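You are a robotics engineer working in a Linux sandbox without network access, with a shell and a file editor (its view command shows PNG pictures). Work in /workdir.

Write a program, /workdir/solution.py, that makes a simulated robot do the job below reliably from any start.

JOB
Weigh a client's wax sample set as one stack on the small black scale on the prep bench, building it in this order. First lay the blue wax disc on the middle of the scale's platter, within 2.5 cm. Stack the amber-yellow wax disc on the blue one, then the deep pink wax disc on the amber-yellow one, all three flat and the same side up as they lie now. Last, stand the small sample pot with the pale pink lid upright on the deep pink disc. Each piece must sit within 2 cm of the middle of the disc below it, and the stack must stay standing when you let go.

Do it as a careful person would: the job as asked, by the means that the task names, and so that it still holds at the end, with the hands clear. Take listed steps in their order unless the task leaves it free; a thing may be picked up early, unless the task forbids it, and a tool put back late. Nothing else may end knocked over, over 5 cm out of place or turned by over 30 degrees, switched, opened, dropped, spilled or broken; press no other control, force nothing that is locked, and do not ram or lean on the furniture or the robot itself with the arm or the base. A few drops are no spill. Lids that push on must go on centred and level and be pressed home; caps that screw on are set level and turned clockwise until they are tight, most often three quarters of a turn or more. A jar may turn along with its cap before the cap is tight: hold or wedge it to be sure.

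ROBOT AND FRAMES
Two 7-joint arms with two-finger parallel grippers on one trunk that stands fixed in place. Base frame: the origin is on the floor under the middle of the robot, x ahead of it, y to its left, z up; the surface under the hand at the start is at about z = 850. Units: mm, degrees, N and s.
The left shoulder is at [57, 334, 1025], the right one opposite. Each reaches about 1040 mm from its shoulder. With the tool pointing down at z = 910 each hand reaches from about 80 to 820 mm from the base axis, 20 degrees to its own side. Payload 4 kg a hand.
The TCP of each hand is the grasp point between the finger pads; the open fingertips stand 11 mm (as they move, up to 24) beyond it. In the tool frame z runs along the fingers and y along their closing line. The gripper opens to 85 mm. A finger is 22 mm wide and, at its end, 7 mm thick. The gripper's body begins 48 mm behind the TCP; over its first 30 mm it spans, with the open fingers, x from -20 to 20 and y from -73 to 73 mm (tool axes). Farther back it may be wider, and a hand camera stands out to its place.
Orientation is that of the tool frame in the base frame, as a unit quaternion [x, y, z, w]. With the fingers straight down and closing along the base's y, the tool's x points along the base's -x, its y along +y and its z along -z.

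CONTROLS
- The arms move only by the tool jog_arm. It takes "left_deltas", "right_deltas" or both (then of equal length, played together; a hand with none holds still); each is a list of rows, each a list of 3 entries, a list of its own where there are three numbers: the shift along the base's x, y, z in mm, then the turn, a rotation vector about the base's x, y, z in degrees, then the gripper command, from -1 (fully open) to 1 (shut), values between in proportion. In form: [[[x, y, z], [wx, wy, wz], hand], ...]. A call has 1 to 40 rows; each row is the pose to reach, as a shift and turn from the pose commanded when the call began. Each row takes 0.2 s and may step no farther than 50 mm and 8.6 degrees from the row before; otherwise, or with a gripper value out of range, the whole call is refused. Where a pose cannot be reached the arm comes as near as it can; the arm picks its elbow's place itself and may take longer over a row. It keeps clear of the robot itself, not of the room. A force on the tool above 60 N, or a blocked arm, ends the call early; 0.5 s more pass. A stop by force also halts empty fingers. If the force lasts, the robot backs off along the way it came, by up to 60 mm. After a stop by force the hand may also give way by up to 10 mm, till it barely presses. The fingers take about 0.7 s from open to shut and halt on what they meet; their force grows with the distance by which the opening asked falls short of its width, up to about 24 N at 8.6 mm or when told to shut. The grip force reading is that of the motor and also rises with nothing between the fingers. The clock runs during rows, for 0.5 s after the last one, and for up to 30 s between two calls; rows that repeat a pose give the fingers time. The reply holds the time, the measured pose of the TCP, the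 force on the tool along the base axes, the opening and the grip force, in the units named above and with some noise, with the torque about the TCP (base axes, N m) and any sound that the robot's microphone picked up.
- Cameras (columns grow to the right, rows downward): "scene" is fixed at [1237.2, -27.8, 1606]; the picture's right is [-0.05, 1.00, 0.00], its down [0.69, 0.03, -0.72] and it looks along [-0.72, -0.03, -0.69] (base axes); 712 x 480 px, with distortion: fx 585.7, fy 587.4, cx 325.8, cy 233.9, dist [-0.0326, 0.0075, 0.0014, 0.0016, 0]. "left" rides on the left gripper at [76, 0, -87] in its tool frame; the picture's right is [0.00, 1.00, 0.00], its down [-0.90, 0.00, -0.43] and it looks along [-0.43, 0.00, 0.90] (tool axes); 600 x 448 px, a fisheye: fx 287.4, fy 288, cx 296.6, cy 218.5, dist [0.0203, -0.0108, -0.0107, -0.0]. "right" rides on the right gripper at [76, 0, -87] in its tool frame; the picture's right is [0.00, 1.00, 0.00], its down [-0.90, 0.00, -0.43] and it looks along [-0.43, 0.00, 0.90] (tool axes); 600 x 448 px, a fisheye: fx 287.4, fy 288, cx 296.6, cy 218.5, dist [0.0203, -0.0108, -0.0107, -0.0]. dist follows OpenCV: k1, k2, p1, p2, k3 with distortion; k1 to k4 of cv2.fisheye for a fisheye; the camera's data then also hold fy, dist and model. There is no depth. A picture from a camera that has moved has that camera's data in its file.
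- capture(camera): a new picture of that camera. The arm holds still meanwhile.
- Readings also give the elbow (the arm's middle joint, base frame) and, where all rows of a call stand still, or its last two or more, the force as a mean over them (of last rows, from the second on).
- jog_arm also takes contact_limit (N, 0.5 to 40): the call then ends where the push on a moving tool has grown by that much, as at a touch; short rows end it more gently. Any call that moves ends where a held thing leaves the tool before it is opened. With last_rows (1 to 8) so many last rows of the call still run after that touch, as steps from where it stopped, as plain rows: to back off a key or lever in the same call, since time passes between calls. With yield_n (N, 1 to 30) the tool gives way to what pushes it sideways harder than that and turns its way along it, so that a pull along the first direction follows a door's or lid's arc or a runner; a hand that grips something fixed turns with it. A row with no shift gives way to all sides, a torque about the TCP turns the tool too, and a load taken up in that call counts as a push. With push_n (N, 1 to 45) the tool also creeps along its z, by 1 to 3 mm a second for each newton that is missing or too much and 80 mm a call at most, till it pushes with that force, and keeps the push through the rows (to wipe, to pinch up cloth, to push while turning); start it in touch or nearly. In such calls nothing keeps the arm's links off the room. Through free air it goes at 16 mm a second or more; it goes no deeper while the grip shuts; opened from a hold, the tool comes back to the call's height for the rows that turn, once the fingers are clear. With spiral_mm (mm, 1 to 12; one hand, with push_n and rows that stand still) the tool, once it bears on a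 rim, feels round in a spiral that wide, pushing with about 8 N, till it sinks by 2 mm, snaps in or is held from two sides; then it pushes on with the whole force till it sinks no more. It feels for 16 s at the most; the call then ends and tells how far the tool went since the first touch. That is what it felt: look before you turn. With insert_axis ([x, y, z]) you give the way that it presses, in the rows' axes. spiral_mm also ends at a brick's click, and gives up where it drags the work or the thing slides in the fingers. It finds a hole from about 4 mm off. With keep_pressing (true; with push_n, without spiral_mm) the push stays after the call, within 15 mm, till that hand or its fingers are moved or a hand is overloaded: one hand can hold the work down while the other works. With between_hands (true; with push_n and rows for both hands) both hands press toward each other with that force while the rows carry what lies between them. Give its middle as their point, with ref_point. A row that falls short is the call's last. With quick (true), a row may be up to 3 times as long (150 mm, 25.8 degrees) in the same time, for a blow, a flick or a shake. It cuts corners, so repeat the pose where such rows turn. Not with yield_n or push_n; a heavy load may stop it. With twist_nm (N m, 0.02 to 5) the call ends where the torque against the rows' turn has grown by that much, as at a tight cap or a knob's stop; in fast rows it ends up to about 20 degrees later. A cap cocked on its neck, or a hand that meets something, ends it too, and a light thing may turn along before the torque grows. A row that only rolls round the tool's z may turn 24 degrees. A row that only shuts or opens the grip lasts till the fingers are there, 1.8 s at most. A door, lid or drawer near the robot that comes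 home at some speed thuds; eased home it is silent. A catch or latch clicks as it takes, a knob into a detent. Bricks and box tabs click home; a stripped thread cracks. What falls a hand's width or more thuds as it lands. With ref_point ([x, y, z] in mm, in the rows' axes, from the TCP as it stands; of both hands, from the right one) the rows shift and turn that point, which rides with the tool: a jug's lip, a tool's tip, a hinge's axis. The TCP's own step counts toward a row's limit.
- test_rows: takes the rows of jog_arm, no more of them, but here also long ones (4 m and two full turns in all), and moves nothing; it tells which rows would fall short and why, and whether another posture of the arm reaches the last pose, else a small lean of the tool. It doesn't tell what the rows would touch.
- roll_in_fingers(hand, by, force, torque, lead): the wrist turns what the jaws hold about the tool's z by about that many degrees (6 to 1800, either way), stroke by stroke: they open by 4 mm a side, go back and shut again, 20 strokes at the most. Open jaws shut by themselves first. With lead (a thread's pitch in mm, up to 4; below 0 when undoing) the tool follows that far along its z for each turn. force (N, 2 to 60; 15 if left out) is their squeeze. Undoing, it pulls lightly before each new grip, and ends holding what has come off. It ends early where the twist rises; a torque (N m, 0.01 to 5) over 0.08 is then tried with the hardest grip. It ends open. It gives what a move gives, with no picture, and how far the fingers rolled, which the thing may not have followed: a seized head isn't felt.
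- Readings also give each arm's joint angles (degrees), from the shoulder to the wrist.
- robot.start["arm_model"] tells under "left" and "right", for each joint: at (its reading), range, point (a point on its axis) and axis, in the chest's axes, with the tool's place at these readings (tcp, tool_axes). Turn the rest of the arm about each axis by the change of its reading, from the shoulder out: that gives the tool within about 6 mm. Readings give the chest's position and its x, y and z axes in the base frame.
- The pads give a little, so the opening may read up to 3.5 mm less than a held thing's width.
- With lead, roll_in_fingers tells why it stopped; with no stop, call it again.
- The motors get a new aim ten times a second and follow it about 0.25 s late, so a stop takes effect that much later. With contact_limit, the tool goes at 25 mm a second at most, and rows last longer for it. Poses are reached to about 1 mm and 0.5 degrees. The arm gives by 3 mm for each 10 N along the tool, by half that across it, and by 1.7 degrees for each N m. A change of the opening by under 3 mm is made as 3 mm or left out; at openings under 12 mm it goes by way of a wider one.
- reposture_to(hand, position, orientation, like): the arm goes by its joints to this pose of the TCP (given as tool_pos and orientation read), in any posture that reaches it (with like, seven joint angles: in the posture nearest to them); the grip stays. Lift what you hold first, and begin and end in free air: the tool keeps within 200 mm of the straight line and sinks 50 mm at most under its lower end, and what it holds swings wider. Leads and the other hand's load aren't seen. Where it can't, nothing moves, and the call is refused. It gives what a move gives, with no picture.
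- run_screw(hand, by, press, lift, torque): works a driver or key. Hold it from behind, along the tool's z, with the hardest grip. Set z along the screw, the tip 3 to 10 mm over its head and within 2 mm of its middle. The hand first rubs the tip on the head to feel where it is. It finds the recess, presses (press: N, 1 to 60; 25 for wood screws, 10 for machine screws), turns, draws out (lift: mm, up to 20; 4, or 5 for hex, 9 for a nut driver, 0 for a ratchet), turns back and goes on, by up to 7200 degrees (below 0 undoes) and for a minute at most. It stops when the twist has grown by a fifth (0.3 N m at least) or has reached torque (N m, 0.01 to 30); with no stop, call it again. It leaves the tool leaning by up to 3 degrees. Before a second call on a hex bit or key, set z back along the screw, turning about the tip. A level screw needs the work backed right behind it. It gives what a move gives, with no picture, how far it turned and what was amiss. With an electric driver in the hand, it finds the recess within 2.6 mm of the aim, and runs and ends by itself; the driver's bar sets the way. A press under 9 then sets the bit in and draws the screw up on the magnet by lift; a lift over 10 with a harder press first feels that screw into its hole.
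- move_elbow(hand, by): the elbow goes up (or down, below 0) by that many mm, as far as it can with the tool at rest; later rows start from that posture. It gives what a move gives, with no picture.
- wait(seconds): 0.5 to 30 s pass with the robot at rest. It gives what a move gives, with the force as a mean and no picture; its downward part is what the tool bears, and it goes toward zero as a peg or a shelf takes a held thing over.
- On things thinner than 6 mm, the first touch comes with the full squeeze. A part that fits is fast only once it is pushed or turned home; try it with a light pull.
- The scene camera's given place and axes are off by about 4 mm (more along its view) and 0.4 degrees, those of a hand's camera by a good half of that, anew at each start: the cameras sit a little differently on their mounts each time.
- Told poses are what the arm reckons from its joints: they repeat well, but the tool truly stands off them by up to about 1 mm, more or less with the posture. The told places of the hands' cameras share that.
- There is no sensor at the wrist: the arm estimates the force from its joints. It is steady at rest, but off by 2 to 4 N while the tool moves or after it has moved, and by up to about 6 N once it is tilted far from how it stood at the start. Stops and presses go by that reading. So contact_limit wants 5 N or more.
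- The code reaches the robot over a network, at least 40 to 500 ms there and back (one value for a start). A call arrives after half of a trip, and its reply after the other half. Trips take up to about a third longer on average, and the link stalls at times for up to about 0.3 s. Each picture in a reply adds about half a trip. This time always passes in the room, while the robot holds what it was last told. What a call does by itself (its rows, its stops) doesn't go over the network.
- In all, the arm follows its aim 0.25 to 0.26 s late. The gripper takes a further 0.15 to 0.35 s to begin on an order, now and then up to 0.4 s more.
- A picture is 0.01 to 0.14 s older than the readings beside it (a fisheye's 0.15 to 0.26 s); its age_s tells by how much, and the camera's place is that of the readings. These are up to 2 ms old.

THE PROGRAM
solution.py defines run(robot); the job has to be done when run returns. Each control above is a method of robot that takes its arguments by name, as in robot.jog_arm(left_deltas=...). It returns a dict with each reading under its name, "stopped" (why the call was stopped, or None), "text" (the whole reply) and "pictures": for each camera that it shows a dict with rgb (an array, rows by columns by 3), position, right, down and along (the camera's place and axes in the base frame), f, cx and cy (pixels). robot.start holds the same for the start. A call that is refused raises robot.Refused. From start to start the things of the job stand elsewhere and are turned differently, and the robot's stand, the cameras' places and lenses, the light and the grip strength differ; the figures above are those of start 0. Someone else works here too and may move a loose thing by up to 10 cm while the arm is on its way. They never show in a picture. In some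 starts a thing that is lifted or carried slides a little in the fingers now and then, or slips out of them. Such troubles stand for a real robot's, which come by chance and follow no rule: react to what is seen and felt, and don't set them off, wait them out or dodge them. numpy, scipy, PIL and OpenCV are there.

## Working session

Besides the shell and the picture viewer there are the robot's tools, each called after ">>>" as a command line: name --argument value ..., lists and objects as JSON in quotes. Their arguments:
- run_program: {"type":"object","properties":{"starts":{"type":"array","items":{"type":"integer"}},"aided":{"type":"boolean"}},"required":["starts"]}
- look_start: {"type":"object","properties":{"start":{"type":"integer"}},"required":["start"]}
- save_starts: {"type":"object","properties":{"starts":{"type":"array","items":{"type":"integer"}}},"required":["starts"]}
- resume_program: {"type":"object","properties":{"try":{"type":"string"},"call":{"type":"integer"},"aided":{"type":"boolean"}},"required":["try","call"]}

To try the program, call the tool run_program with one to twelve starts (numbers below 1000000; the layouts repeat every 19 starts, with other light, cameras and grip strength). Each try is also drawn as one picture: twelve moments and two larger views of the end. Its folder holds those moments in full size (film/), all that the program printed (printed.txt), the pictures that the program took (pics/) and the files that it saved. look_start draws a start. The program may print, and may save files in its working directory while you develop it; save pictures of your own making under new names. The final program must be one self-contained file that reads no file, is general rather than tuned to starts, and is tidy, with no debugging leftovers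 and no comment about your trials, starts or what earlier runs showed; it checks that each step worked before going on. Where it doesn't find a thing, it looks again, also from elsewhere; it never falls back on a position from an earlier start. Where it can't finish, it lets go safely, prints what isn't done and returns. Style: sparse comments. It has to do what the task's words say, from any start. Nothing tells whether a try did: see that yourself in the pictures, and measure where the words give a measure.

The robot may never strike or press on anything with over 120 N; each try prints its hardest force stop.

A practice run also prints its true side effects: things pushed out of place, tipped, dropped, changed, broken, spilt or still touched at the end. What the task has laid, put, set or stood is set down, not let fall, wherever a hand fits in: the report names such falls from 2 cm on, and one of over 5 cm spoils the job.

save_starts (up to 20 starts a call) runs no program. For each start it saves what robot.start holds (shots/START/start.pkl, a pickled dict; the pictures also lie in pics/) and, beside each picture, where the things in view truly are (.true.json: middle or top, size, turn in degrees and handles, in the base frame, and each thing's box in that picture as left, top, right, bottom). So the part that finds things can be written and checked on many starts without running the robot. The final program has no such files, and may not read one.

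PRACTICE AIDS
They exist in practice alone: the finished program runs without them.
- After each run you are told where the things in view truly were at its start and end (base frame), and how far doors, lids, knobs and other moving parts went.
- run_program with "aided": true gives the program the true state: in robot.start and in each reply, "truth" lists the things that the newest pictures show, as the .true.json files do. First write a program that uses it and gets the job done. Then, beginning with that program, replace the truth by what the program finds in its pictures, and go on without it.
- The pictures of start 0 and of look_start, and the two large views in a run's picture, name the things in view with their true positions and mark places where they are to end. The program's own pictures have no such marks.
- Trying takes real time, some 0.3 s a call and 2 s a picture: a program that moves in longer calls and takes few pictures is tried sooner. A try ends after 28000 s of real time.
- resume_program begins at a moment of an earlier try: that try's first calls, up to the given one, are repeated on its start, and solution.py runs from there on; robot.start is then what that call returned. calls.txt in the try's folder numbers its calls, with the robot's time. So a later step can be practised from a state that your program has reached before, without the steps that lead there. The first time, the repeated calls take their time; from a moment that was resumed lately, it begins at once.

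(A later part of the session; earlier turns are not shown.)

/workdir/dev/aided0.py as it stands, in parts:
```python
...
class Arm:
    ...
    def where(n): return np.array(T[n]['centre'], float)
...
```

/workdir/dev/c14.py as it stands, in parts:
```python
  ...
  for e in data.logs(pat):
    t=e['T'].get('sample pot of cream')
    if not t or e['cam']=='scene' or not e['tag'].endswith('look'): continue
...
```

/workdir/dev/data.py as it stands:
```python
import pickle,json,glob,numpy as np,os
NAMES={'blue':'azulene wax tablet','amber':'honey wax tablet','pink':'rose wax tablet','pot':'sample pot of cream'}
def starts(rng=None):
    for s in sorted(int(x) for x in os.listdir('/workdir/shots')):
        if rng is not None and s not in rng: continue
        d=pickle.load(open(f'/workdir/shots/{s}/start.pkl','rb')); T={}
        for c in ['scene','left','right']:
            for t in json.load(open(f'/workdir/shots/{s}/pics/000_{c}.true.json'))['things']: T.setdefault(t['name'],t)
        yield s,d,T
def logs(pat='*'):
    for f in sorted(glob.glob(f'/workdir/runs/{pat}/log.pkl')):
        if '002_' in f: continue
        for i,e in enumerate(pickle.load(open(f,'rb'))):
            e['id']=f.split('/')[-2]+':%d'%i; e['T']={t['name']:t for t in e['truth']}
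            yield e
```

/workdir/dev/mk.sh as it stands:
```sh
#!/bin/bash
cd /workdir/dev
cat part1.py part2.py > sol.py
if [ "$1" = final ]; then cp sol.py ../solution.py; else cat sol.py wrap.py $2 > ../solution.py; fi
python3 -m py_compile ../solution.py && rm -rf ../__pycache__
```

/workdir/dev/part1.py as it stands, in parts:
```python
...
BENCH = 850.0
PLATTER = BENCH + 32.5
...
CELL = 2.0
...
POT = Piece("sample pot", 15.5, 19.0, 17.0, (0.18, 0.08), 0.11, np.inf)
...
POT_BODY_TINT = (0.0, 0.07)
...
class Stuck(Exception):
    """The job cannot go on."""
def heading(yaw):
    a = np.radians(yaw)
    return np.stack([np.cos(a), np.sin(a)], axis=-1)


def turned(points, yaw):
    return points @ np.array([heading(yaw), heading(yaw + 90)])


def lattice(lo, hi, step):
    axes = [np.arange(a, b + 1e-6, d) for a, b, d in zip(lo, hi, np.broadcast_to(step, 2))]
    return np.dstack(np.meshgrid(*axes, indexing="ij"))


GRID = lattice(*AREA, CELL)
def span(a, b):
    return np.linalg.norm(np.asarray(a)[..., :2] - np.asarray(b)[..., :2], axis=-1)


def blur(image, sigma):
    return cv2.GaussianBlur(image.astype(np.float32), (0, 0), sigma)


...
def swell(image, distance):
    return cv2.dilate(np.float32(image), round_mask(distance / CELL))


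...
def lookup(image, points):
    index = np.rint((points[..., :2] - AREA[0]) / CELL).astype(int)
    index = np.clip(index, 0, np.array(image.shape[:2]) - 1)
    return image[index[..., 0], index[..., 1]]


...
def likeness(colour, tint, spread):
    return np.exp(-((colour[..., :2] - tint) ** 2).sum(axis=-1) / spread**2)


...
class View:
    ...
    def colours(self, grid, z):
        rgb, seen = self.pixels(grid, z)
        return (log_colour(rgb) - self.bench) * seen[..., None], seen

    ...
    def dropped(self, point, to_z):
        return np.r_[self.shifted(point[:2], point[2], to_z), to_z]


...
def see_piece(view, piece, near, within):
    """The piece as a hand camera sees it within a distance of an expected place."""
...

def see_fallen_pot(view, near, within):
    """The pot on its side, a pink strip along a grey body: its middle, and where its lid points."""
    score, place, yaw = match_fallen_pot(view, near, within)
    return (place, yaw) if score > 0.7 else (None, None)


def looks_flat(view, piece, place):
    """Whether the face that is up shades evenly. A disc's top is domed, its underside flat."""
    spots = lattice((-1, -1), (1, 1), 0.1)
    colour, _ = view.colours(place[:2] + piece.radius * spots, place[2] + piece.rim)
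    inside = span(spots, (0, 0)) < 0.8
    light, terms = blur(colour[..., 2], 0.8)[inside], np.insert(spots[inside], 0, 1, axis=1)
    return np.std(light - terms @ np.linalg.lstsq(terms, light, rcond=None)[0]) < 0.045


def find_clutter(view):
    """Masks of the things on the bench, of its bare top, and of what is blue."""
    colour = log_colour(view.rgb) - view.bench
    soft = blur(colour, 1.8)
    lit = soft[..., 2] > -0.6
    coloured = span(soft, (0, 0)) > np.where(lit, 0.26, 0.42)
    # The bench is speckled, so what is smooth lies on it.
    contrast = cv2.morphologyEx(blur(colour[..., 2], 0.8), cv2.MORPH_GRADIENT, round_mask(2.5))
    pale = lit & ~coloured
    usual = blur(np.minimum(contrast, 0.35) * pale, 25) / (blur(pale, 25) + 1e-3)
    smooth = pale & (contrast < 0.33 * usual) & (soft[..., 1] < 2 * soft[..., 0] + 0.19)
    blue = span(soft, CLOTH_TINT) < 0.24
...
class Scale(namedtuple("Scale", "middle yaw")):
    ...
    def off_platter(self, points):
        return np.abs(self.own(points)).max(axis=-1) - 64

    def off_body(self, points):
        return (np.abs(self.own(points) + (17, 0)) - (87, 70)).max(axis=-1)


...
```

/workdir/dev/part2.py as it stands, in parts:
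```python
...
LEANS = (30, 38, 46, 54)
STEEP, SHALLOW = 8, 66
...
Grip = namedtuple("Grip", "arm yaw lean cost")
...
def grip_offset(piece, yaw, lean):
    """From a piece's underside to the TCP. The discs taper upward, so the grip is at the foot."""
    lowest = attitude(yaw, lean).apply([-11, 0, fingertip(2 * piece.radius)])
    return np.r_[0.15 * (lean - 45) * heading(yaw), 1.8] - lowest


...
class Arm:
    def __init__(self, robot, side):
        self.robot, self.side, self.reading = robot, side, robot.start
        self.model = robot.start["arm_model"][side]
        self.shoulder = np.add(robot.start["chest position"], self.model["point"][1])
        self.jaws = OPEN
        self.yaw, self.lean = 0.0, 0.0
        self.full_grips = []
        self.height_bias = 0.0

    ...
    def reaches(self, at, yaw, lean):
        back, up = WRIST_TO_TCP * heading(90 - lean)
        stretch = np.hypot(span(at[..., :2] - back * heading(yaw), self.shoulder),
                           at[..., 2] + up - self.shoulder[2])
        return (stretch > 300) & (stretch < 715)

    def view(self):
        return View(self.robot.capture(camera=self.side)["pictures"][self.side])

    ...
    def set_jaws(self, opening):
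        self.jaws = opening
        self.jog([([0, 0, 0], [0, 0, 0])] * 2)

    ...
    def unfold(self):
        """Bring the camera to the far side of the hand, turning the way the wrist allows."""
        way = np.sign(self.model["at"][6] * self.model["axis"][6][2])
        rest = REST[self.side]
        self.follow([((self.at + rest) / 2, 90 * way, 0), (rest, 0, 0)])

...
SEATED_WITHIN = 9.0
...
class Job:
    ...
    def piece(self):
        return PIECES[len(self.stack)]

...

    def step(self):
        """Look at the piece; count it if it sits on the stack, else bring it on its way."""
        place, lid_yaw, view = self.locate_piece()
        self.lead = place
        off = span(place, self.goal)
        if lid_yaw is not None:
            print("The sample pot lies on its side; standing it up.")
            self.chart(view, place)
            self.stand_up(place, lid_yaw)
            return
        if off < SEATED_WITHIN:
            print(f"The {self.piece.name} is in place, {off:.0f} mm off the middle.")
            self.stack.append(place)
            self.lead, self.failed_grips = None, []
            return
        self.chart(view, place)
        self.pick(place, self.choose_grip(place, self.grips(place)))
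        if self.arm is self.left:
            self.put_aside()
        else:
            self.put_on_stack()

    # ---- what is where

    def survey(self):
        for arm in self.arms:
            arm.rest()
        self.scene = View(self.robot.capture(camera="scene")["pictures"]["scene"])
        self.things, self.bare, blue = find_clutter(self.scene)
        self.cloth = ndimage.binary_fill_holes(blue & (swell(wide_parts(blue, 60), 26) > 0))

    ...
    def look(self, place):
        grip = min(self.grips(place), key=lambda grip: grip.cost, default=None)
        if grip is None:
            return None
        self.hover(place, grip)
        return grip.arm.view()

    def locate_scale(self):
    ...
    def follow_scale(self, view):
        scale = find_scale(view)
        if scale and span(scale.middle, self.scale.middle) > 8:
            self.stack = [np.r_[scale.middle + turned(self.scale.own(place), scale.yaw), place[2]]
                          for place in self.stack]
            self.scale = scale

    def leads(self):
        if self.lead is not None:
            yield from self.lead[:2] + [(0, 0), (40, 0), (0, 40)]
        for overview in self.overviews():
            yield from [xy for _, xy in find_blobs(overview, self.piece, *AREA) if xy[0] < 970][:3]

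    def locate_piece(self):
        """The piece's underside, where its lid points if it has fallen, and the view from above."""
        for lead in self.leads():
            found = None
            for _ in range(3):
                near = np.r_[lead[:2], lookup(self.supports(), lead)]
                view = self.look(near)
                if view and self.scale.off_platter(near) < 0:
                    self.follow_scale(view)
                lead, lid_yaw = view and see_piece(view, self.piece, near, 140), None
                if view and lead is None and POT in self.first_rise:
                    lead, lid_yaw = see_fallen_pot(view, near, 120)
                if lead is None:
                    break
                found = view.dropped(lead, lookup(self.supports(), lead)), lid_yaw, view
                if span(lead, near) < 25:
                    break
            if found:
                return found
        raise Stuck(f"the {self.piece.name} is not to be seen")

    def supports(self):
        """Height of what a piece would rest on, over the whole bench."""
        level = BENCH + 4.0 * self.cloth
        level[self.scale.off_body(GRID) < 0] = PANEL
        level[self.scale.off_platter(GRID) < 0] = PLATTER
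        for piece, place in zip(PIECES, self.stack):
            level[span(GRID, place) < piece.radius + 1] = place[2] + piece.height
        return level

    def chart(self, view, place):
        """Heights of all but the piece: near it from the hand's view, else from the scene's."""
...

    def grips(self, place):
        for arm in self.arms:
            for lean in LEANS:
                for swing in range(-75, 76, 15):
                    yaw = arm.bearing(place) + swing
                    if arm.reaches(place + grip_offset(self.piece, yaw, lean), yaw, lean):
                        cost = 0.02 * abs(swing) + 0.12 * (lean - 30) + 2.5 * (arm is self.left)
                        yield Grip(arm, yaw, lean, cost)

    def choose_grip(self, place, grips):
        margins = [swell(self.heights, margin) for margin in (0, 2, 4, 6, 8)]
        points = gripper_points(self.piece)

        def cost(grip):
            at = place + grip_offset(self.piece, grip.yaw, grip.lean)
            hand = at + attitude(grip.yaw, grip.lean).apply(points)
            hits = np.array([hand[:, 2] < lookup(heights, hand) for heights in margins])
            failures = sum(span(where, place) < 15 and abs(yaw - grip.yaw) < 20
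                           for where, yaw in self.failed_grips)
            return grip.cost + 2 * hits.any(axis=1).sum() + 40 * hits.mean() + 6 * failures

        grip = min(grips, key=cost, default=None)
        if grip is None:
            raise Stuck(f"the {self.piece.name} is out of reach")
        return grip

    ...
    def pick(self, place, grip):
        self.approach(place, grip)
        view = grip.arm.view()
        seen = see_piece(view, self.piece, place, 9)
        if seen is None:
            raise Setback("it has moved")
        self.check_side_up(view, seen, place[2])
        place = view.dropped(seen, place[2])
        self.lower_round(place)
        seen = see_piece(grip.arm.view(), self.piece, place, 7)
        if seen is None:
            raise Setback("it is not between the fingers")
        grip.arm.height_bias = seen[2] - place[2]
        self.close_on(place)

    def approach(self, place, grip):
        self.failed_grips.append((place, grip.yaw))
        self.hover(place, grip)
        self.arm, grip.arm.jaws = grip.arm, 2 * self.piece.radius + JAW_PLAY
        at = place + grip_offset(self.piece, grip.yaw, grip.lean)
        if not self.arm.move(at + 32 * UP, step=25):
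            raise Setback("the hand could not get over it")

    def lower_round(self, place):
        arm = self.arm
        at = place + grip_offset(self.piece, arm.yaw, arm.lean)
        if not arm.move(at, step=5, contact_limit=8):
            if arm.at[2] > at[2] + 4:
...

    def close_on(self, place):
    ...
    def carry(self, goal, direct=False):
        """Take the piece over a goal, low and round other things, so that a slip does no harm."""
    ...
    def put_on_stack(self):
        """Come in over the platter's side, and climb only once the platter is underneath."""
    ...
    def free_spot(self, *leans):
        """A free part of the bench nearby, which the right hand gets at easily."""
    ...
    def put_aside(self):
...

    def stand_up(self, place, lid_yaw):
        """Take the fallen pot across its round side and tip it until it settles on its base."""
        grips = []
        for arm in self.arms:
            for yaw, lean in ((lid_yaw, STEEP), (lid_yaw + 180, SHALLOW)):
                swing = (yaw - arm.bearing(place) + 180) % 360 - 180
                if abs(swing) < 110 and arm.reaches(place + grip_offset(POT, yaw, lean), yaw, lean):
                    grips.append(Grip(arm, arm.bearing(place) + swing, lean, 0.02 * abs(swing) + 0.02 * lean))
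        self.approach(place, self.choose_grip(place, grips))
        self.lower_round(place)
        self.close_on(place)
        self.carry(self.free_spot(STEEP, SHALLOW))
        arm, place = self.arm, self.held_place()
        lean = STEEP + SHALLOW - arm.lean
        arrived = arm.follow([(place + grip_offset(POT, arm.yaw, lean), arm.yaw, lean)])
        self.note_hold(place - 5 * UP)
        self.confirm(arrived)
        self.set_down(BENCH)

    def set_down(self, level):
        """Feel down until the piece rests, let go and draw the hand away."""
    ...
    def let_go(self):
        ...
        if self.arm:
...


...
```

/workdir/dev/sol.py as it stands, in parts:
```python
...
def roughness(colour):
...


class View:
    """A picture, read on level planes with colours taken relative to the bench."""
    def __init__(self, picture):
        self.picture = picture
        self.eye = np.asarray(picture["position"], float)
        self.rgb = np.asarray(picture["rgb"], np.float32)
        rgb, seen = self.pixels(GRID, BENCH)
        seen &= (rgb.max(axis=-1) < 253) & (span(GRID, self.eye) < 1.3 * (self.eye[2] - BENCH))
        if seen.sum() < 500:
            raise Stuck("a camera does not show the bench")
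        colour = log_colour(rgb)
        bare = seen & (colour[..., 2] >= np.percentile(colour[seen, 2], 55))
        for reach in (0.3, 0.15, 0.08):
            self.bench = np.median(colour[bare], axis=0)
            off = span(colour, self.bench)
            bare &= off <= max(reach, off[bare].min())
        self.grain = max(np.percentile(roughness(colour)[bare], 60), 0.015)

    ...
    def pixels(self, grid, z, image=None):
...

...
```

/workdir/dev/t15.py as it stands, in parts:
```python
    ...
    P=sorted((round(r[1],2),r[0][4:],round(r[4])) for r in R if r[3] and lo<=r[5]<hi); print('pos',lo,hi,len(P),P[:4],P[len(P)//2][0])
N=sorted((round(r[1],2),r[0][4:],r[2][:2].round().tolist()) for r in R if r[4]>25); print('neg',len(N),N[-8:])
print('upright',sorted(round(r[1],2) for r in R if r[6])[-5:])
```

View /workdir/dev/v.png

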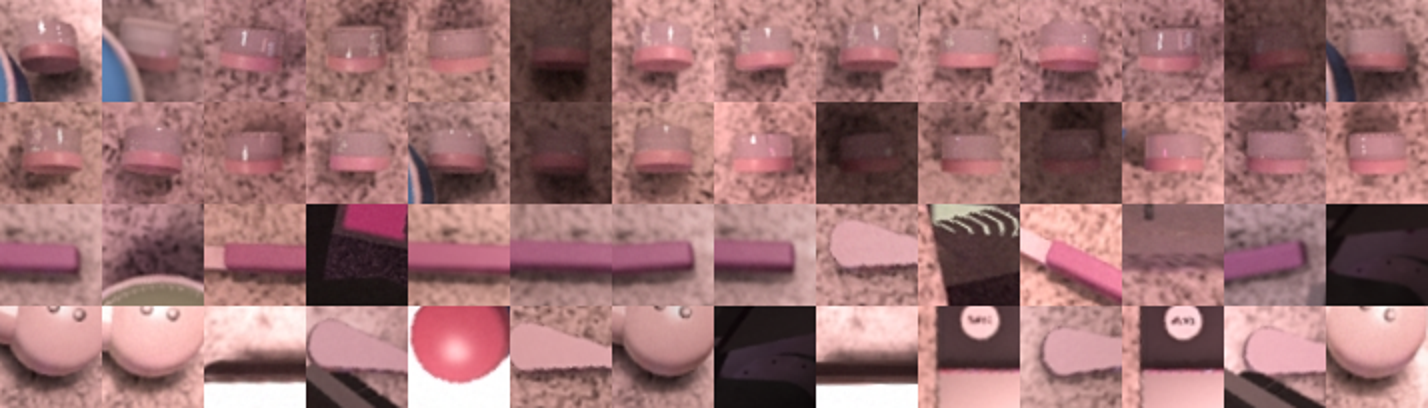

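```bash
cd /workdir/dev; cat > m3.py <<'EOF'
def match_fallen_pot(view, near, within):
    z, patch = near[2] + 1.4 * POT.radius, lattice((-20, -20), (20, 20), 1)
    grid = lattice(near[:2] - within - 20, near[:2] + within + 20, 1)
    colour = blur(view.colours(grid, z)[0], 1)
    pale = (span(colour, POT.tint) < 0.3) & (colour[..., 2] > -1.4)
    tints = np.float32(colour[..., :2] * (1, 2) * pale[..., None])
    lid = blur(likeness(colour, POT.tint, POT.spread) * pale, 1.5) > 0.45
    body = blur(likeness(colour, POT_BODY_TINT, POT.spread) * pale, 2) > 0.45

    def match(yaw):
        along, across = np.moveaxis(turned(patch, -yaw), -1, 0)
        inside = (np.abs(along) < POT.height / 2) & (np.abs(across) < POT.radius - 1)
        model = inside[..., None] * np.where(along[..., None] > 3, POT.tint, POT_BODY_TINT)
        scores = cv2.matchTemplate(tints, blur(model * (1, 2), 1), cv2.TM_CCOEFF_NORMED)
        for part, spot in ((lid, (6, -7)), (lid, (6, 7)), (body, (-3, 0))):
            scores *= np.roll(part, -np.rint(turned(spot, yaw)).astype(int), (0, 1))[20:-20, 20:-20]
        return scores.max(), yaw, grid[20:-20, 20:-20].reshape(-1, 2)[scores.argmax()]

    score, yaw, xy = max(map(match, range(-180, 180, 6)))
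    return score, np.r_[xy, z], yaw
EOF
python3 t15.py m3.py
```

```text
pos 0 30 1 [(0.84, 'start105:33', 3)] 0.84
pos 30 70 24 [(0.76, 'start13:38', 5), (0.77, 'start112:6', 2), (0.77, 'start115:30', 1), (0.78, 'start112:24', 3)] 0.84
pos 70 170 3 [(0.67, 'start13:55', 7), (0.67, 'start13:56', 5), (0.7, 'start13:58', 115)] 0.67
neg 189 [(0.65, 'start1:1', [742.0, -271.0]), (0.66, 'start111:1', [741.0, -221.0]), (0.66, 'start13:49', [889.0, 4.0]), (0.66, 'start6:17', [720.0, 83.0]), (0.67, 'start13:53', [892.0, 6.0]), (0.68, 'start110:1', [740.0, -160.0]), (0.69, 'start105:56', [855.0, 215.0]), (0.7, 'start13:58', [863.0, 261.0])]
upright [0.64, 0.65, 0.66, 0.69, 0.73]
```

```bash
cd /workdir/dev; cat > m4.py <<'EOF'
def match_fallen_pot(view, near, within):
    z, patch = near[2] + 1.4 * POT.radius, lattice((-20, -20), (20, 20), 1)
    grid = lattice(near[:2] - within - 20, near[:2] + within + 20, 1)
    colour = blur(view.colours(grid, z)[0], 1)
    pale = swell((span(colour, POT.tint) > 0.3) | (colour[..., 2] < -1.6), 6) == 0
    tints = np.float32(colour[..., :2] * (1, 2) * pale[..., None])
    lid = blur(likeness(colour, POT.tint, POT.spread), 1.5) > 0.45
    body = blur(likeness(colour, POT_BODY_TINT, 0.08), 2) > 0.45
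    red = blur(colour[..., 0], 1.5) > 0.11

    def match(yaw):
        along, across = np.moveaxis(turned(patch, -yaw), -1, 0)
        inside = (np.abs(along) < POT.height / 2) & (np.abs(across) < POT.radius - 1)
        model = inside[..., None] * np.where(along[..., None] > 3, POT.tint, POT_BODY_TINT)
        scores = cv2.matchTemplate(tints, blur(model * (1, 2), 1), cv2.TM_CCOEFF_NORMED)
        for part, spot in ((lid&red, (6, -7)), (lid&red, (6, 7)), (body, (-3, -6)), (body, (-3, 6)), (~red,(6,21)),(~red,(6,-21))):
            scores *= np.roll(part, -np.rint(turned(spot, yaw)).astype(int), (0, 1))[20:-20, 20:-20]
        return scores.max(), yaw, grid[20:-20, 20:-20].reshape(-1, 2)[scores.argmax()]

    score, yaw, xy = max(map(match, range(-180, 180, 6)))
    return score, np.r_[xy, z], yaw
EOF
python3 t15.py m4.py
```

```text
pos 0 30 1 [(0.84, 'start105:33', 3)] 0.84
pos 30 70 24 [(0.74, 'start113:12', 4), (0.77, 'start112:6', 2), (0.77, 'start115:30', 1), (0.78, 'start112:24', 3)] 0.84
pos 70 170 3 [(0.7, 'start13:56', 4), (0.74, 'start13:58', 3), (0.82, 'start13:55', 3)] 0.74
neg 186 [(0.66, 'start14:8', [739.0, -205.0]), (0.66, 'start7:1', [743.0, -223.0]), (0.67, 'start107:11', [792.0, -219.0]), (0.67, 'start7:8', [742.0, -221.0]), (0.68, 'start101:1', [740.0, -322.0]), (0.68, 'start103:8', [742.0, -223.0]), (0.68, 'start109:11', [739.0, -221.0]), (0.68, 'start11:11', [739.0, -272.0])]
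upright [0.54, 0.63, 0.63, 0.66, 0.69]
```

```bash
cd /workdir/dev; sed -i "s/N=sorted((round(r\[1\],2),r\[0\]\[4:\],r\[2\]\[:2\].round().tolist()) for r in R if r\[4\]>25)/N=sorted((round(r[1],2),r[0][4:],r[2][:2].round().tolist()) for r in R if r[4]>25 and not (r[2][0]>700 and r[2][1]<-100))/" t15.py
cat > m5.py <<'EOF'
def match_fallen_pot(view, near, within):
    z, patch = near[2] + 1.4 * POT.radius, lattice((-20, -20), (20, 20), 1)
    grid = lattice(near[:2] - within - 20, near[:2] + within + 20, 1)
    colour = blur(view.colours(grid, z)[0], 1)
    pale = swell((span(colour, POT.tint) > 0.3) | (colour[..., 2] < -1.6), 6) == 0
    tints = np.float32(colour[..., :2] * (1, 2) * pale[..., None])
    lid = span(blur(colour, 1.2), POT.tint + np.array([0.03, 0])) < 0.1
    body = span(blur(colour, 2), POT_BODY_TINT) < 0.08
    signs = ((lid, (6, 7)), (body, (-3, 6)), (~lid, (6, 21)))

    def match(yaw):
        along, across = np.moveaxis(turned(patch, -yaw), -1, 0)
        inside = (np.abs(along) < POT.height / 2) & (np.abs(across) < POT.radius - 1)
        model = inside[..., None] * np.where(along[..., None] > 3, POT.tint, POT_BODY_TINT)
        scores = cv2.matchTemplate(tints, blur(model * (1, 2), 1), cv2.TM_CCOEFF_NORMED)
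        for part, spot in signs:
            for offset in np.rint(turned(np.multiply(spot, [(1, 1), (1, -1)]), yaw)).astype(int):
                scores *= np.roll(part, -offset, (0, 1))[20:-20, 20:-20]
        return scores.max(), yaw, grid[20:-20, 20:-20].reshape(-1, 2)[scores.argmax()]

    score, yaw, xy = max(map(match, range(-180, 180, 6)))
    return score, np.r_[xy, z], yaw
EOF
python3 t15.py m4.py | tail -2; python3 t15.py m5.py
```

```text
neg 125 [(0.57, 'start13:53', [885.0, 104.0]), (0.59, 'start105:36', [264.0, 2.0]), (0.59, 'start105:41', [656.0, -457.0]), (0.59, 'start110:13', [371.0, 38.0]), (0.6, 'start15:5', [741.0, 96.0]), (0.61, 'start13:52', [897.0, 94.0]), (0.61, 'start1:10', [429.0, 241.0]), (0.64, 'start101:3', [628.0, 47.0])]
upright [0.54, 0.63, 0.63, 0.66, 0.69]
pos 0 30 1 [(0.84, 'start105:33', 3)] 0.84
pos 30 70 24 [(0.74, 'start113:12', 4), (0.77, 'start112:6', 2), (0.78, 'start112:24', 3), (0.78, 'start113:19', 1)] 0.84
pos 70 170 3 [(0.71, 'start13:56', 3), (0.74, 'start13:58', 3), (0.82, 'start13:55', 3)] 0.74
neg 124 [(0.58, 'start13:53', [886.0, 120.0]), (0.59, 'start105:36', [264.0, 2.0]), (0.6, 'start15:3', [741.0, 92.0]), (0.61, 'start105:41', [656.0, -459.0]), (0.61, 'start110:13', [371.0, 36.0]), (0.62, 'start1:10', [428.0, 240.0]), (0.63, 'start15:5', [741.0, 96.0]), (0.66, 'start101:3', [629.0, 47.0])]
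upright [0.63, 0.63, 0.66, 0.67, 0.69]
```

```bash
cd /workdir/dev; python3 - <<'EOF'
s=open('part1.py').read()
old=s[s.index('def match_fallen_pot('):s.index('def looks_flat(')]
new='''def see_fallen_pot(view, near, within):
    """The pot on its side, a pink strip along a grey body: its middle, and where its lid points."""
    z, pad = near[2] + 1.4 * POT.radius, 20
    grid = lattice(near[:2] - within - pad, near[:2] + within + pad, 1)
    patch, core = lattice((-pad, -pad), (pad, pad), 1), np.s_[pad:-pad, pad:-pad]
    colour = blur(view.colours(grid, z)[0], 1)
    pale = swell((span(colour, POT.tint) > 0.3) | (colour[..., 2] < -1.6), 6) == 0
    tints = np.float32(colour[..., :2] * (1, 2) * pale[..., None])
    lid = span(blur(colour, 1.2), np.add(POT.tint, (0.03, 0))) < 0.1
    body = span(blur(colour, 2), POT_BODY_TINT) < 0.08

    def match(yaw):
        along, across = np.moveaxis(turned(patch, -yaw), -1, 0)
        inside = (np.abs(along) < POT.height / 2) & (np.abs(across) < POT.radius - 1)
        model = inside[..., None] * np.where(along[..., None] > 3, POT.tint, POT_BODY_TINT)
        scores = cv2.matchTemplate(tints, blur(model * (1, 2), 1), cv2.TM_CCOEFF_NORMED)
        for part, ahead, aside in ((lid, 6, 7), (body, -3, 6), (~lid, 6, 21)):
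            for offset in np.rint(turned([(ahead, aside), (ahead, -aside)], yaw)).astype(int):
                scores *= np.roll(part, -offset, (0, 1))[core]
        return scores.max(), yaw, grid[core].reshape(-1, 2)[scores.argmax()]

    score, yaw, xy = max(map(match, range(-180, 180, 6)))
    return (np.r_[xy, z], yaw) if score > 0.72 else (None, None)


'''
s=s.replace(old,new)
open('part1.py','w').write(s)

s=open('part2.py').read()
old=s[s.index('    def locate_piece(self'):s.index('    def supports(self')]
new='''    def sight(self, view, near):
        place = see_piece(view, self.piece, near, 140)
        if place is None and self.piece is POT and POT in self.first_rise:
            fallen, lid_yaw = see_fallen_pot(view, near, 120)
            if fallen is not None and self.scale.off_body(fallen) > 0:
                return fallen, lid_yaw
        return place, None

    def locate_piece(self):
        """The piece's underside, where its lid points if it has fallen, and the view from above."""
        for lead in self.leads():
            found = None
            for _ in range(3):
                near = np.r_[lead[:2], lookup(self.supports(), lead)]
                view = self.look(near)
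                if view is None:
                    break
                if self.scale.off_platter(near) < 0:
                    self.follow_scale(view)
                lead, lid_yaw = self.sight(view, near)
                if lead is None:
                    break
                found = view.dropped(lead, lookup(self.supports(), lead)), lid_yaw, view
                if span(lead, near) < 25:
                    break
            if found:
                return found
        raise Stuck(f"the {self.piece.name} is not to be seen")

'''
s=s.replace(old,new)
old=s[s.index('    def grips(self'):s.index('    def choose_grip')]
new='''    def grips(self, place, lid_yaw=None):
        """Ways to take the piece. A fallen pot is taken in line with its axis."""
        for arm in self.arms:
            bearing = arm.bearing(place)
            ways = [(swing, lean) for swing in range(-75, 76, 15) for lean in LEANS]
            if lid_yaw is not None:
                swing = (lid_yaw - bearing + 90) % 360 - 90
                ways = [(swing, STEEP) if swing < 90 else (swing - 180, SHALLOW)]
            for swing, lean in ways:
                yaw = bearing + swing
                if arm.reaches(place + grip_offset(self.piece, yaw, lean), yaw, lean):
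                    cost = 0.02 * abs(swing) + 0.12 * abs(lean - 30) + 2.5 * (arm is self.left)
                    yield Grip(arm, yaw, lean, cost)

'''
s=s.replace(old,new)
s=s.replace('''    def choose_grip(self, place, grips):
''','''    def choose_grip(self, place, lid_yaw):
''')
s=s.replace('''        grip = min(grips, key=cost, default=None)
''','''        grip = min(self.grips(place, lid_yaw), key=cost, default=None)
''')
old=s[s.index('        grips = []\n        for arm in self.arms:'):s.index('        self.lower_round(place)\n        self.close_on(place)\n        self.carry(self.free_spot(STEEP')]
s=s.replace(old,'''        self.approach(place, grip)
''')
s=s.replace('def stand_up(self, place, lid_yaw):','def stand_up(self, place, grip):')
old=s[s.index('    def step(self'):s.index('    # ---- what is where')]
new='''    def step(self):
        """Look at the piece; count it if it sits on the stack, else bring it on its way."""
        place, lid_yaw, view = self.locate_piece()
        self.lead = place
        off = span(place, self.goal)
        if off < SEATED_WITHIN:
            print(f"The {self.piece.name} is in place, {off:.0f} mm off the middle.")
            self.stack.append(place)
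            self.lead, self.failed_grips = None, []
            return
        self.chart(view, place)
        grip = self.choose_grip(place, lid_yaw)
        if lid_yaw is not None:
            print(f"The {self.piece.name} lies on its side; standing it up.")
            self.stand_up(place, grip)
            return
        self.pick(place, grip)
        if self.arm is self.left:
            self.put_aside()
        else:
            self.put_on_stack()

'''
s=s.replace(old,new)
open('part2.py','w').write(s)
EOF
./mk.sh dev; python3 - <<'EOF'
# share of (place, lid direction) pairs for which some grip is within reach
import sys,pickle; sys.path.insert(0,'/workdir/dev')
from sol import *
class R: start=pickle.load(open('/workdir/shots/0/start.pkl','rb'))
j=Job(R); j.stack=[0,0,0]
for x in (450,520,590,660,730,800):
    print(x,[sum(any(True for g in j.grips(np.array([x,y,850.]),a)) for a in range(-180,180,15)) for y in (-300,-200,-100,0,100,200,300)])
EOF
```

```text
450 [21, 24, 24, 24, 24, 24, 21]
520 [22, 23, 24, 24, 24, 23, 22]
590 [22, 23, 24, 24, 24, 23, 23]
660 [24, 24, 24, 24, 24, 24, 24]
730 [23, 24, 22, 13, 22, 24, 23]
800 [10, 11, 11, 11, 11, 11, 10]
```

```bash
cd /workdir/dev; cat > x_slip.py <<'EOF'

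_V = ['A']
_squeeze, _offset = Arm.squeeze, grip_offset
def _new_squeeze(self, width, force):
    if _V[0] in 'BD':
        if self.jaws > 35: self.set_jaws(27.5)
        return
    _squeeze(self, width, force)
Arm.squeeze = _new_squeeze
def grip_offset(piece, yaw, lean):
    o = _offset(piece, yaw, lean)
    return o + np.r_[3.0 * heading(yaw), 0] if _V[0] in 'CD' and lean == 30 else o
def _pot(arm):
    return [t for t in arm.reading['truth'] if 'sample pot' in t['name']][0]
def _run(robot):
    job = Job(robot)
    for arm in job.arms: arm.unfold()
    job.locate_scale()
    job.stack = [np.r_[job.scale.middle, PLATTER + 16 * i] for i in range(3)]
    out = []
    for k in range(32):
        try:
            _V[0] = 'A'
            place, lid_yaw, view = job.locate_piece()
            job.lead = place
            job.chart(view, place)
            if lid_yaw is not None:
                job.stand_up(place, job.choose_grip(place, lid_yaw)); out.append('(up%d)' % _pot(job.right)['tilt']); continue
            _V[0] = 'ABCD'[k % 4]
            g = job.choose_grip(place, None)
            job.pick(place, g)
            room = ndimage.distance_transform_edt(job.bare & (job.heights <= BENCH)) * CELL
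            d = span(GRID, job.right.shoulder)
            ok = (room > 48) & (d < 790) & (d > 520) & (GRID[..., 0] < 720)
            spots = GRID[ok]; job.carry(spots[span(spots, place).argmax()])
            job.set_down(BENCH); out.append('.')
        except (Setback, robot.Refused) as e:
            arm = job.arm
            job.let_go()
            out.append('%s%d' % (_V[0], _pot(arm)['tilt']) if 'slipped' in str(e) else '[%s]' % e)
        except Stuck as e:
            out.append('stuck %s' % e); break
    print(' '.join(out))
EOF
./mk.sh dev x_slip.py
```

```text
(no output)
```

>>> run_program --starts '[103,105,107,16]' --aided true

```text
start 103: the program ran to its end; ended at 778 s after 374 calls; force stops 0; side effects: sample pot tipped; picture: runs/020_start103/film.png
truly, at the start (base frame, mm): azulene wax tablet middle [610.0, 310.0, 858.0], turned 18.0 degrees; bench scale pan top [810.0, -170.0, 883.0], turned -90.0 degrees; honey wax tablet middle [589.0, 384.0, 858.0], turned 37.0 degrees; rose wax tablet middle [496.0, 179.0, 858.0], turned -113.0 degrees; sample pot of cream middle [502.0, 106.0, 859.0], turned -10.0 degrees; bench cloth middle [537.0, -98.0, 853.0], its own corners [[647.0, -191.0, 853.0], [632.0, 6.0, 854.0], [434.0, -8.0, 853.0], [449.0, -205.0, 853.0]], 100% lying open; open tub of contact gel middle [760.0, 340.0, 875.0], turned -90.0 degrees; gel spatula middle [740.0, 130.0, 855.0], turned 94.0 degrees; prep bench second-row stack top drawer middle [617.0, 422.0, 698.0], slid to -0.0 (shut 0.0, open 343.0)
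truly, at the end (base frame, mm): azulene wax tablet middle [610.0, 310.0, 858.0], turned 18.0 degrees; bench scale pan top [810.0, -170.0, 883.0], turned -90.0 degrees; honey wax tablet middle [589.0, 384.0, 858.0], turned 37.0 degrees; rose wax tablet middle [496.0, 179.0, 858.0], turned -113.0 degrees; sample pot of cream middle [687.0, 95.0, 859.0], turned 164.0 degrees; open tub of contact gel middle [760.0, 340.0, 875.0], turned -90.0 degrees; practice belly pad middle [810.0, 560.0, 880.0], turned -90.0 degrees; lid of the jar of clay mask middle [965.0, 460.0, 898.0], turned -90.0 degrees; open tub of clay mask middle [910.0, 330.0, 875.0], turned -90.0 degrees; jar of clay mask middle [965.0, 460.0, 875.0], turned -90.0 degrees; mask mixer start button middle [1014.0, 472.0, 895.0], slid to -0.0 (shut 0.0, open 3.0); bottle of lavender oil middle [940.0, 740.0, 927.0], turned -80.0 degrees; vial of brown brow tint middle [995.0, 240.0, 883.0], turned -90.0 degrees; prep bench second-row stack top drawer middle [617.0, 422.0, 698.0], slid to -0.0 (shut 0.0, open 343.0); gel spatula middle [740.0, 130.0, 855.0], turned 94.0 degrees; clay brush middle [815.0, 120.0, 856.0], turned 87.0 degrees
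truly, parts that move: prep bench second-row stack top drawer slides from 0 (shut) to 343 (open) mm: -0 at the start, -0 to -0 on the way, -0 at the end; bench scale platter slides from 0 (shut) to 6 (open) mm: 0.4 at the start, 0.4 to 0.4 on the way, 0.4 at the end; bench scale tare button slides from 0 (shut) to 3 (open) mm: -0 at the start, -0 to -0 on the way, -0 at the end; cordless firming wand power switch turns from -7 (shut) to 7 (open) degrees: -7 at the start, -7 to -7 on the way, -7 at the end; label printer print button slides from 0 (shut) to 3 (open) mm: -0 at the start, -0 to -0 on the way, -0 at the end; prep bench end stack top drawer slides from 0 (shut) to 343 (open) mm: 0 at the start, 0 to 0 on the way, 0 at the end; prep bench end stack second drawer slides from 0 (shut) to 343 (open) mm: 0 at the start, 0 to 0 on the way, 0 at the end; prep bench second-row stack second drawer slides from 0 (shut) to 343 (open) mm: 0 at the start, 0 to 0 on the way, 0 at the end
. . . . . . C0 . . B88 (up0) . . B88 (up0) . A180 B180 [it has moved] stuck the sample pot is not to be seen

start 105: the program ran to its end; ended at 626 s after 334 calls; force stops 0; side effects: sample pot tipped; picture: runs/020_start105/film.png
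truly, at the start (base frame, mm): azulene wax tablet middle [613.0, 37.0, 858.0], turned -12.0 degrees; bench scale pan top [810.0, -270.0, 883.0], turned -90.0 degrees; honey wax tablet middle [633.0, 212.0, 858.0], turned -15.0 degrees; rose wax tablet middle [602.0, 354.0, 858.0], turned 167.0 degrees; sample pot of cream middle [453.0, 88.0, 859.0], turned 16.0 degrees; open tub of contact gel middle [760.0, 240.0, 875.0], turned -90.0 degrees; bench cloth middle [537.0, -198.0, 853.0], its own corners [[647.0, -291.0, 853.0], [632.0, -94.0, 854.0], [434.0, -108.0, 853.0], [449.0, -305.0, 853.0]], 100% lying open; prep bench second-row stack top drawer middle [617.0, 322.0, 698.0], slid to -0.0 (shut 0.0, open 343.0); gel spatula middle [740.0, 30.0, 855.0], turned 94.0 degrees; practice belly pad middle [810.0, 460.0, 880.0], turned -90.0 degrees; clay brush middle [815.0, 20.0, 856.0], turned 87.0 degrees
truly, at the end (base frame, mm): azulene wax tablet middle [613.0, 37.0, 858.0], turned -12.0 degrees; bench scale pan top [810.0, -270.0, 883.0], turned -90.0 degrees; honey wax tablet middle [656.0, 154.0, 858.0], turned -11.0 degrees; rose wax tablet middle [602.0, 354.0, 858.0], turned 167.0 degrees; sample pot of cream middle [512.0, 188.0, 859.0], turned 37.0 degrees; open tub of contact gel middle [760.0, 240.0, 875.0], turned -90.0 degrees; gel spatula middle [740.0, 30.0, 855.0], turned 94.0 degrees; clay brush middle [815.0, 20.0, 856.0], turned 87.0 degrees; bench cloth middle [537.0, -198.0, 853.0], its own corners [[647.0, -291.0, 853.0], [632.0, -94.0, 854.0], [434.0, -108.0, 853.0], [449.0, -305.0, 853.0]], 100% lying open
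truly, parts that move: prep bench second-row stack top drawer slides from 0 (shut) to 343 (open) mm: -0 at the start, -0 to -0 on the way, -0 at the end; bench scale tare button slides from 0 (shut) to 3 (open) mm: -0 at the start, -0 to -0 on the way, -0 at the end; bench scale platter slides from 0 (shut) to 6 (open) mm: 0.4 at the start, 0.4 to 0.4 on the way, 0.4 at the end; prep bench end stack top drawer slides from 0 (shut) to 343 (open) mm: 0 at the start, 0 to 0 on the way, 0 at the end; cordless firming wand power switch turns from -7 (shut) to 7 (open) degrees: -7 at the start, -7 to -7 on the way, -7 at the end; label printer print button slides from 0 (shut) to 3 (open) mm: -0 at the start, -0 to -0 on the way, -0 at the end; prep bench end stack second drawer slides from 0 (shut) to 343 (open) mm: 0 at the start, 0 to 0 on the way, 0 at the end; prep bench second-row stack second drawer slides from 0 (shut) to 343 (open) mm: 0 at the start, 0 to 0 on the way, 0 at the end
. B0 . . A0 B88 (up0) . . . . D180 [it is not between the fingers] [it is not between the fingers] [it has moved] [it is not between the fingers] [it has moved] [it has moved] [it has moved] [it has moved] [it is not between the fingers] [it is not between the fingers] [it has moved] [it has moved] [it has moved] [it has moved] [it has moved] [it has moved] [it is not between the fingers] [it is not between the fingers] [it has moved] [it has moved]

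start 107: the program ran to its end; ended at 825 s after 397 calls; force stops 0; side effects: none; picture: runs/020_start107/film.png
truly, at the start (base frame, mm): azulene wax tablet middle [718.0, 315.0, 858.0], turned 171.0 degrees; bench scale pan top [860.0, -170.0, 883.0], turned -90.0 degrees; honey wax tablet middle [598.0, 242.0, 858.0], turned -97.0 degrees; rose wax tablet middle [518.0, 251.0, 858.0], turned 163.0 degrees; sample pot of cream middle [785.0, 253.0, 859.0], turned -73.0 degrees; bench cloth middle [587.0, -98.0, 853.0], its own corners [[697.0, -191.0, 853.0], [682.0, 6.0, 854.0], [484.0, -8.0, 853.0], [499.0, -205.0, 853.0]], 100% lying open; open tub of contact gel middle [810.0, 340.0, 875.0], turned -90.0 degrees
truly, at the end (base frame, mm): azulene wax tablet middle [718.0, 315.0, 858.0], turned 171.0 degrees; bench scale pan top [860.0, -170.0, 883.0], turned -90.0 degrees; honey wax tablet middle [598.0, 242.0, 858.0], turned -97.0 degrees; rose wax tablet middle [518.0, 251.0, 858.0], turned 163.0 degrees; sample pot of cream middle [524.0, 165.0, 859.0], turned -15.0 degrees; bench cloth middle [587.0, -98.0, 853.0], its own corners [[697.0, -191.0, 853.0], [682.0, 6.0, 854.0], [484.0, -8.0, 853.0], [499.0, -205.0, 853.0]], 100% lying open; gel spatula middle [790.0, 130.0, 855.0], turned 94.0 degrees; clay brush middle [865.0, 120.0, 856.0], turned 87.0 degrees; open tub of contact gel middle [810.0, 340.0, 875.0], turned -90.0 degrees
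truly, parts that move: bench scale tare button slides from 0 (shut) to 3 (open) mm: -0 at the start, -0 to -0 on the way, -0 at the end; bench scale platter slides from 0 (shut) to 6 (open) mm: 0.4 at the start, 0.4 to 0.4 on the way, 0.4 at the end; label printer print button slides from 0 (shut) to 3 (open) mm: -0 at the start, -0 to -0 on the way, -0 at the end; cordless firming wand power switch turns from -7 (shut) to 7 (open) degrees: -7 at the start, -7 to -7 on the way, -7 at the end; prep bench second-row stack top drawer slides from 0 (shut) to 343 (open) mm: -0 at the start, -0 to -0 on the way, -0 at the end; prep bench end stack top drawer slides from 0 (shut) to 343 (open) mm: 0 at the start, 0 to 0 on the way, 0 at the end; prep bench end stack second drawer slides from 0 (shut) to 343 (open) mm: 0 at the start, 0 to 0 on the way, 0 at the end
. . C0 . . B0 . . . . . . . . . . . . . . . . . . . . C0 . . . . .

start 16: the program ran to its end; ended at 421 s after 169 calls; force stops 0; side effects: sample pot tipped; picture: runs/020_start16/film.png
truly, at the start (base frame, mm): azulene wax tablet middle [521.0, 143.0, 858.0], turned 134.0 degrees; bench scale pan top [810.0, -170.0, 883.0], turned -90.0 degrees; honey wax tablet middle [658.0, 227.0, 858.0], turned 122.0 degrees; rose wax tablet middle [608.0, 410.0, 858.0], turned -124.0 degrees; sample pot of cream middle [853.0, -36.0, 859.0], turned 171.0 degrees; bench cloth middle [537.0, -98.0, 853.0], its own corners [[647.0, -191.0, 853.0], [632.0, 6.0, 854.0], [434.0, -8.0, 853.0], [449.0, -205.0, 853.0]], 100% lying open; bench scale tare button middle [724.0, -216.0, 875.0], slid to -0.0 (shut 0.0, open 3.0); bench scale middle [793.0, -170.0, 861.0], turned -90.0 degrees;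 bench scale platter middle [812.0, -170.0, 881.0], slid to 0.4 (shut 0.0, open 6.0); prep bench end stack top drawer middle [617.0, -39.0, 698.0], slid to 0.0 (shut 0.0, open 343.0); gel spatula middle [740.0, 130.0, 855.0], turned 94.0 degrees
truly, at the end (base frame, mm): azulene wax tablet middle [521.0, 143.0, 858.0], turned 134.0 degrees; bench scale pan top [810.0, -170.0, 883.0], turned -90.0 degrees; honey wax tablet middle [658.0, 227.0, 858.0], turned 122.0 degrees; rose wax tablet middle [608.0, 410.0, 858.0], turned -124.0 degrees; sample pot of cream middle [647.0, -251.0, 859.0], turned -2.0 degrees; open tub of contact gel middle [760.0, 340.0, 875.0], turned -90.0 degrees; practice belly pad middle [810.0, 560.0, 880.0], turned -90.0 degrees; lid of the jar of clay mask middle [965.0, 460.0, 898.0], turned -90.0 degrees; open tub of clay mask middle [910.0, 330.0, 875.0], turned -90.0 degrees; jar of clay mask middle [965.0, 460.0, 875.0], turned -90.0 degrees; mask mixer start button middle [1014.0, 472.0, 895.0], slid to -0.0 (shut 0.0, open 3.0); bottle of lavender oil middle [940.0, 740.0, 927.0], turned -80.0 degrees; prep bench second-row stack top drawer middle [617.0, 422.0, 698.0], slid to -0.0 (shut 0.0, open 343.0); vial of brown brow tint middle [995.0, 240.0, 883.0], turned -90.0 degrees; gel spatula middle [740.0, 130.0, 855.0], turned 94.0 degrees; clay brush middle [815.0, 120.0, 856.0], turned 87.0 degrees
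truly, parts that move: bench scale tare button slides from 0 (shut) to 3 (open) mm: -0 at the start, -0 to -0 on the way, -0 at the end; bench scale platter slides from 0 (shut) to 6 (open) mm: 0.4 at the start, 0.4 to 0.4 on the way, 0.4 at the end; prep bench end stack top drawer slides from 0 (shut) to 343 (open) mm: 0 at the start, 0 to 0 on the way, 0 at the end; cordless firming wand power switch turns from -7 (shut) to 7 (open) degrees: -7 at the start, -7 to -7 on the way, -7 at the end; label printer print button slides from 0 (shut) to 3 (open) mm: -0 at the start, -0 to -0 on the way, -0 at the end; prep bench second-row stack top drawer slides from 0 (shut) to 343 (open) mm: -0 at the start, -0 to -0 on the way, -0 at the end; prep bench second-row stack second drawer slides from 0 (shut) to 343 (open) mm: 0 at the start, 0 to 0 on the way, 0 at the end; prep bench end stack second drawer slides from 0 (shut) to 343 (open) mm: 0 at the start, 0 to 0 on the way, 0 at the end
A0 . . . . B180 . stuck the sample pot is not to be seen
```

```bash
cd /workdir/dev; cat > t17.py <<'EOF'
import numpy as np,sys,pickle
from sol import *
import data
from PIL import Image
tiles=[]; np.set_printoptions(precision=2,suppress=True)
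for pat in sys.argv[1:]:
  n={}
  for e in data.logs(pat):
    t=e['T'].get('sample pot of cream')
    if not t or t['tilt']<170 or e['cam']=='scene': continue
    c=np.array(t['centre'],float); eye=np.array(e['pic']['position'])
    if span(c,eye)>90: continue
    k=int(eye[2]>1060); n[k]=n.get(k,0)+1
    if n[k]>2: continue
    v=View(e['pic']); g=lattice(c[:2]-35,c[:2]+35,1.0)
    col,_=v.colours(g,BENCH+17); rgb,_=v.pixels(g,BENCH+17)
    ch=[np.repeat(np.clip(128+k*col[...,i:i+1],0,255),3,2) for i,k in ((0,500),(1,600))]
    r=np.repeat(np.clip(roughness(col)[...,None]/v.grain*128,0,255),3,2)
    tiles.append(np.vstack([rgb]+ch+[r])); print(e['id'],(eye-c).round(),np.median(col[span(g,c)<9],0))
im=np.uint8(np.hstack(tiles)); Image.fromarray(im).resize((int(im.shape[1]*1.6),int(im.shape[0]*1.6)),Image.BICUBIC).save('v.png')
EOF
python3 t17.py 020_start103 020_start105 020_start16 017_start4
```

```text
020_start103:53 [-66. -44. 236.] [ 0.05  0.07 -0.08]
020_start103:54 [-30. -37. 237.] [ 0.05  0.07 -0.08]
020_start103:55 [ 14.  16. 163.] [ 0.05  0.08 -0.09]
020_start103:56 [ 12.  15. 131.] [ 0.05  0.08 -0.1 ]
020_start105:40 [ 39. -32. 237.] [ 0.04  0.07 -0.1 ]
020_start105:41 [-28. -32. 236.] [ 0.04  0.07 -0.09]
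020_start105:42 [ 12.  13. 163.] [ 0.04  0.07 -0.11]
020_start105:43 [ 10.  13. 132.] [ 0.04  0.07 -0.13]
020_start16:22 [ 42. -16. 237.] [ 0.06  0.08 -0.1 ]
020_start16:23 [-23. -35. 236.] [ 0.06  0.08 -0.08]
020_start16:24 [ 15.  17. 163.] [ 0.05  0.08 -0.12]
020_start16:25 [ 13.  14. 132.] [ 0.05  0.09 -0.13]
017_start4:33 [-33. -19. 237.] [ 0.    0.04 -0.07]
017_start4:34 [  7. -19. 236.] [ 0.01  0.05 -0.12]
```

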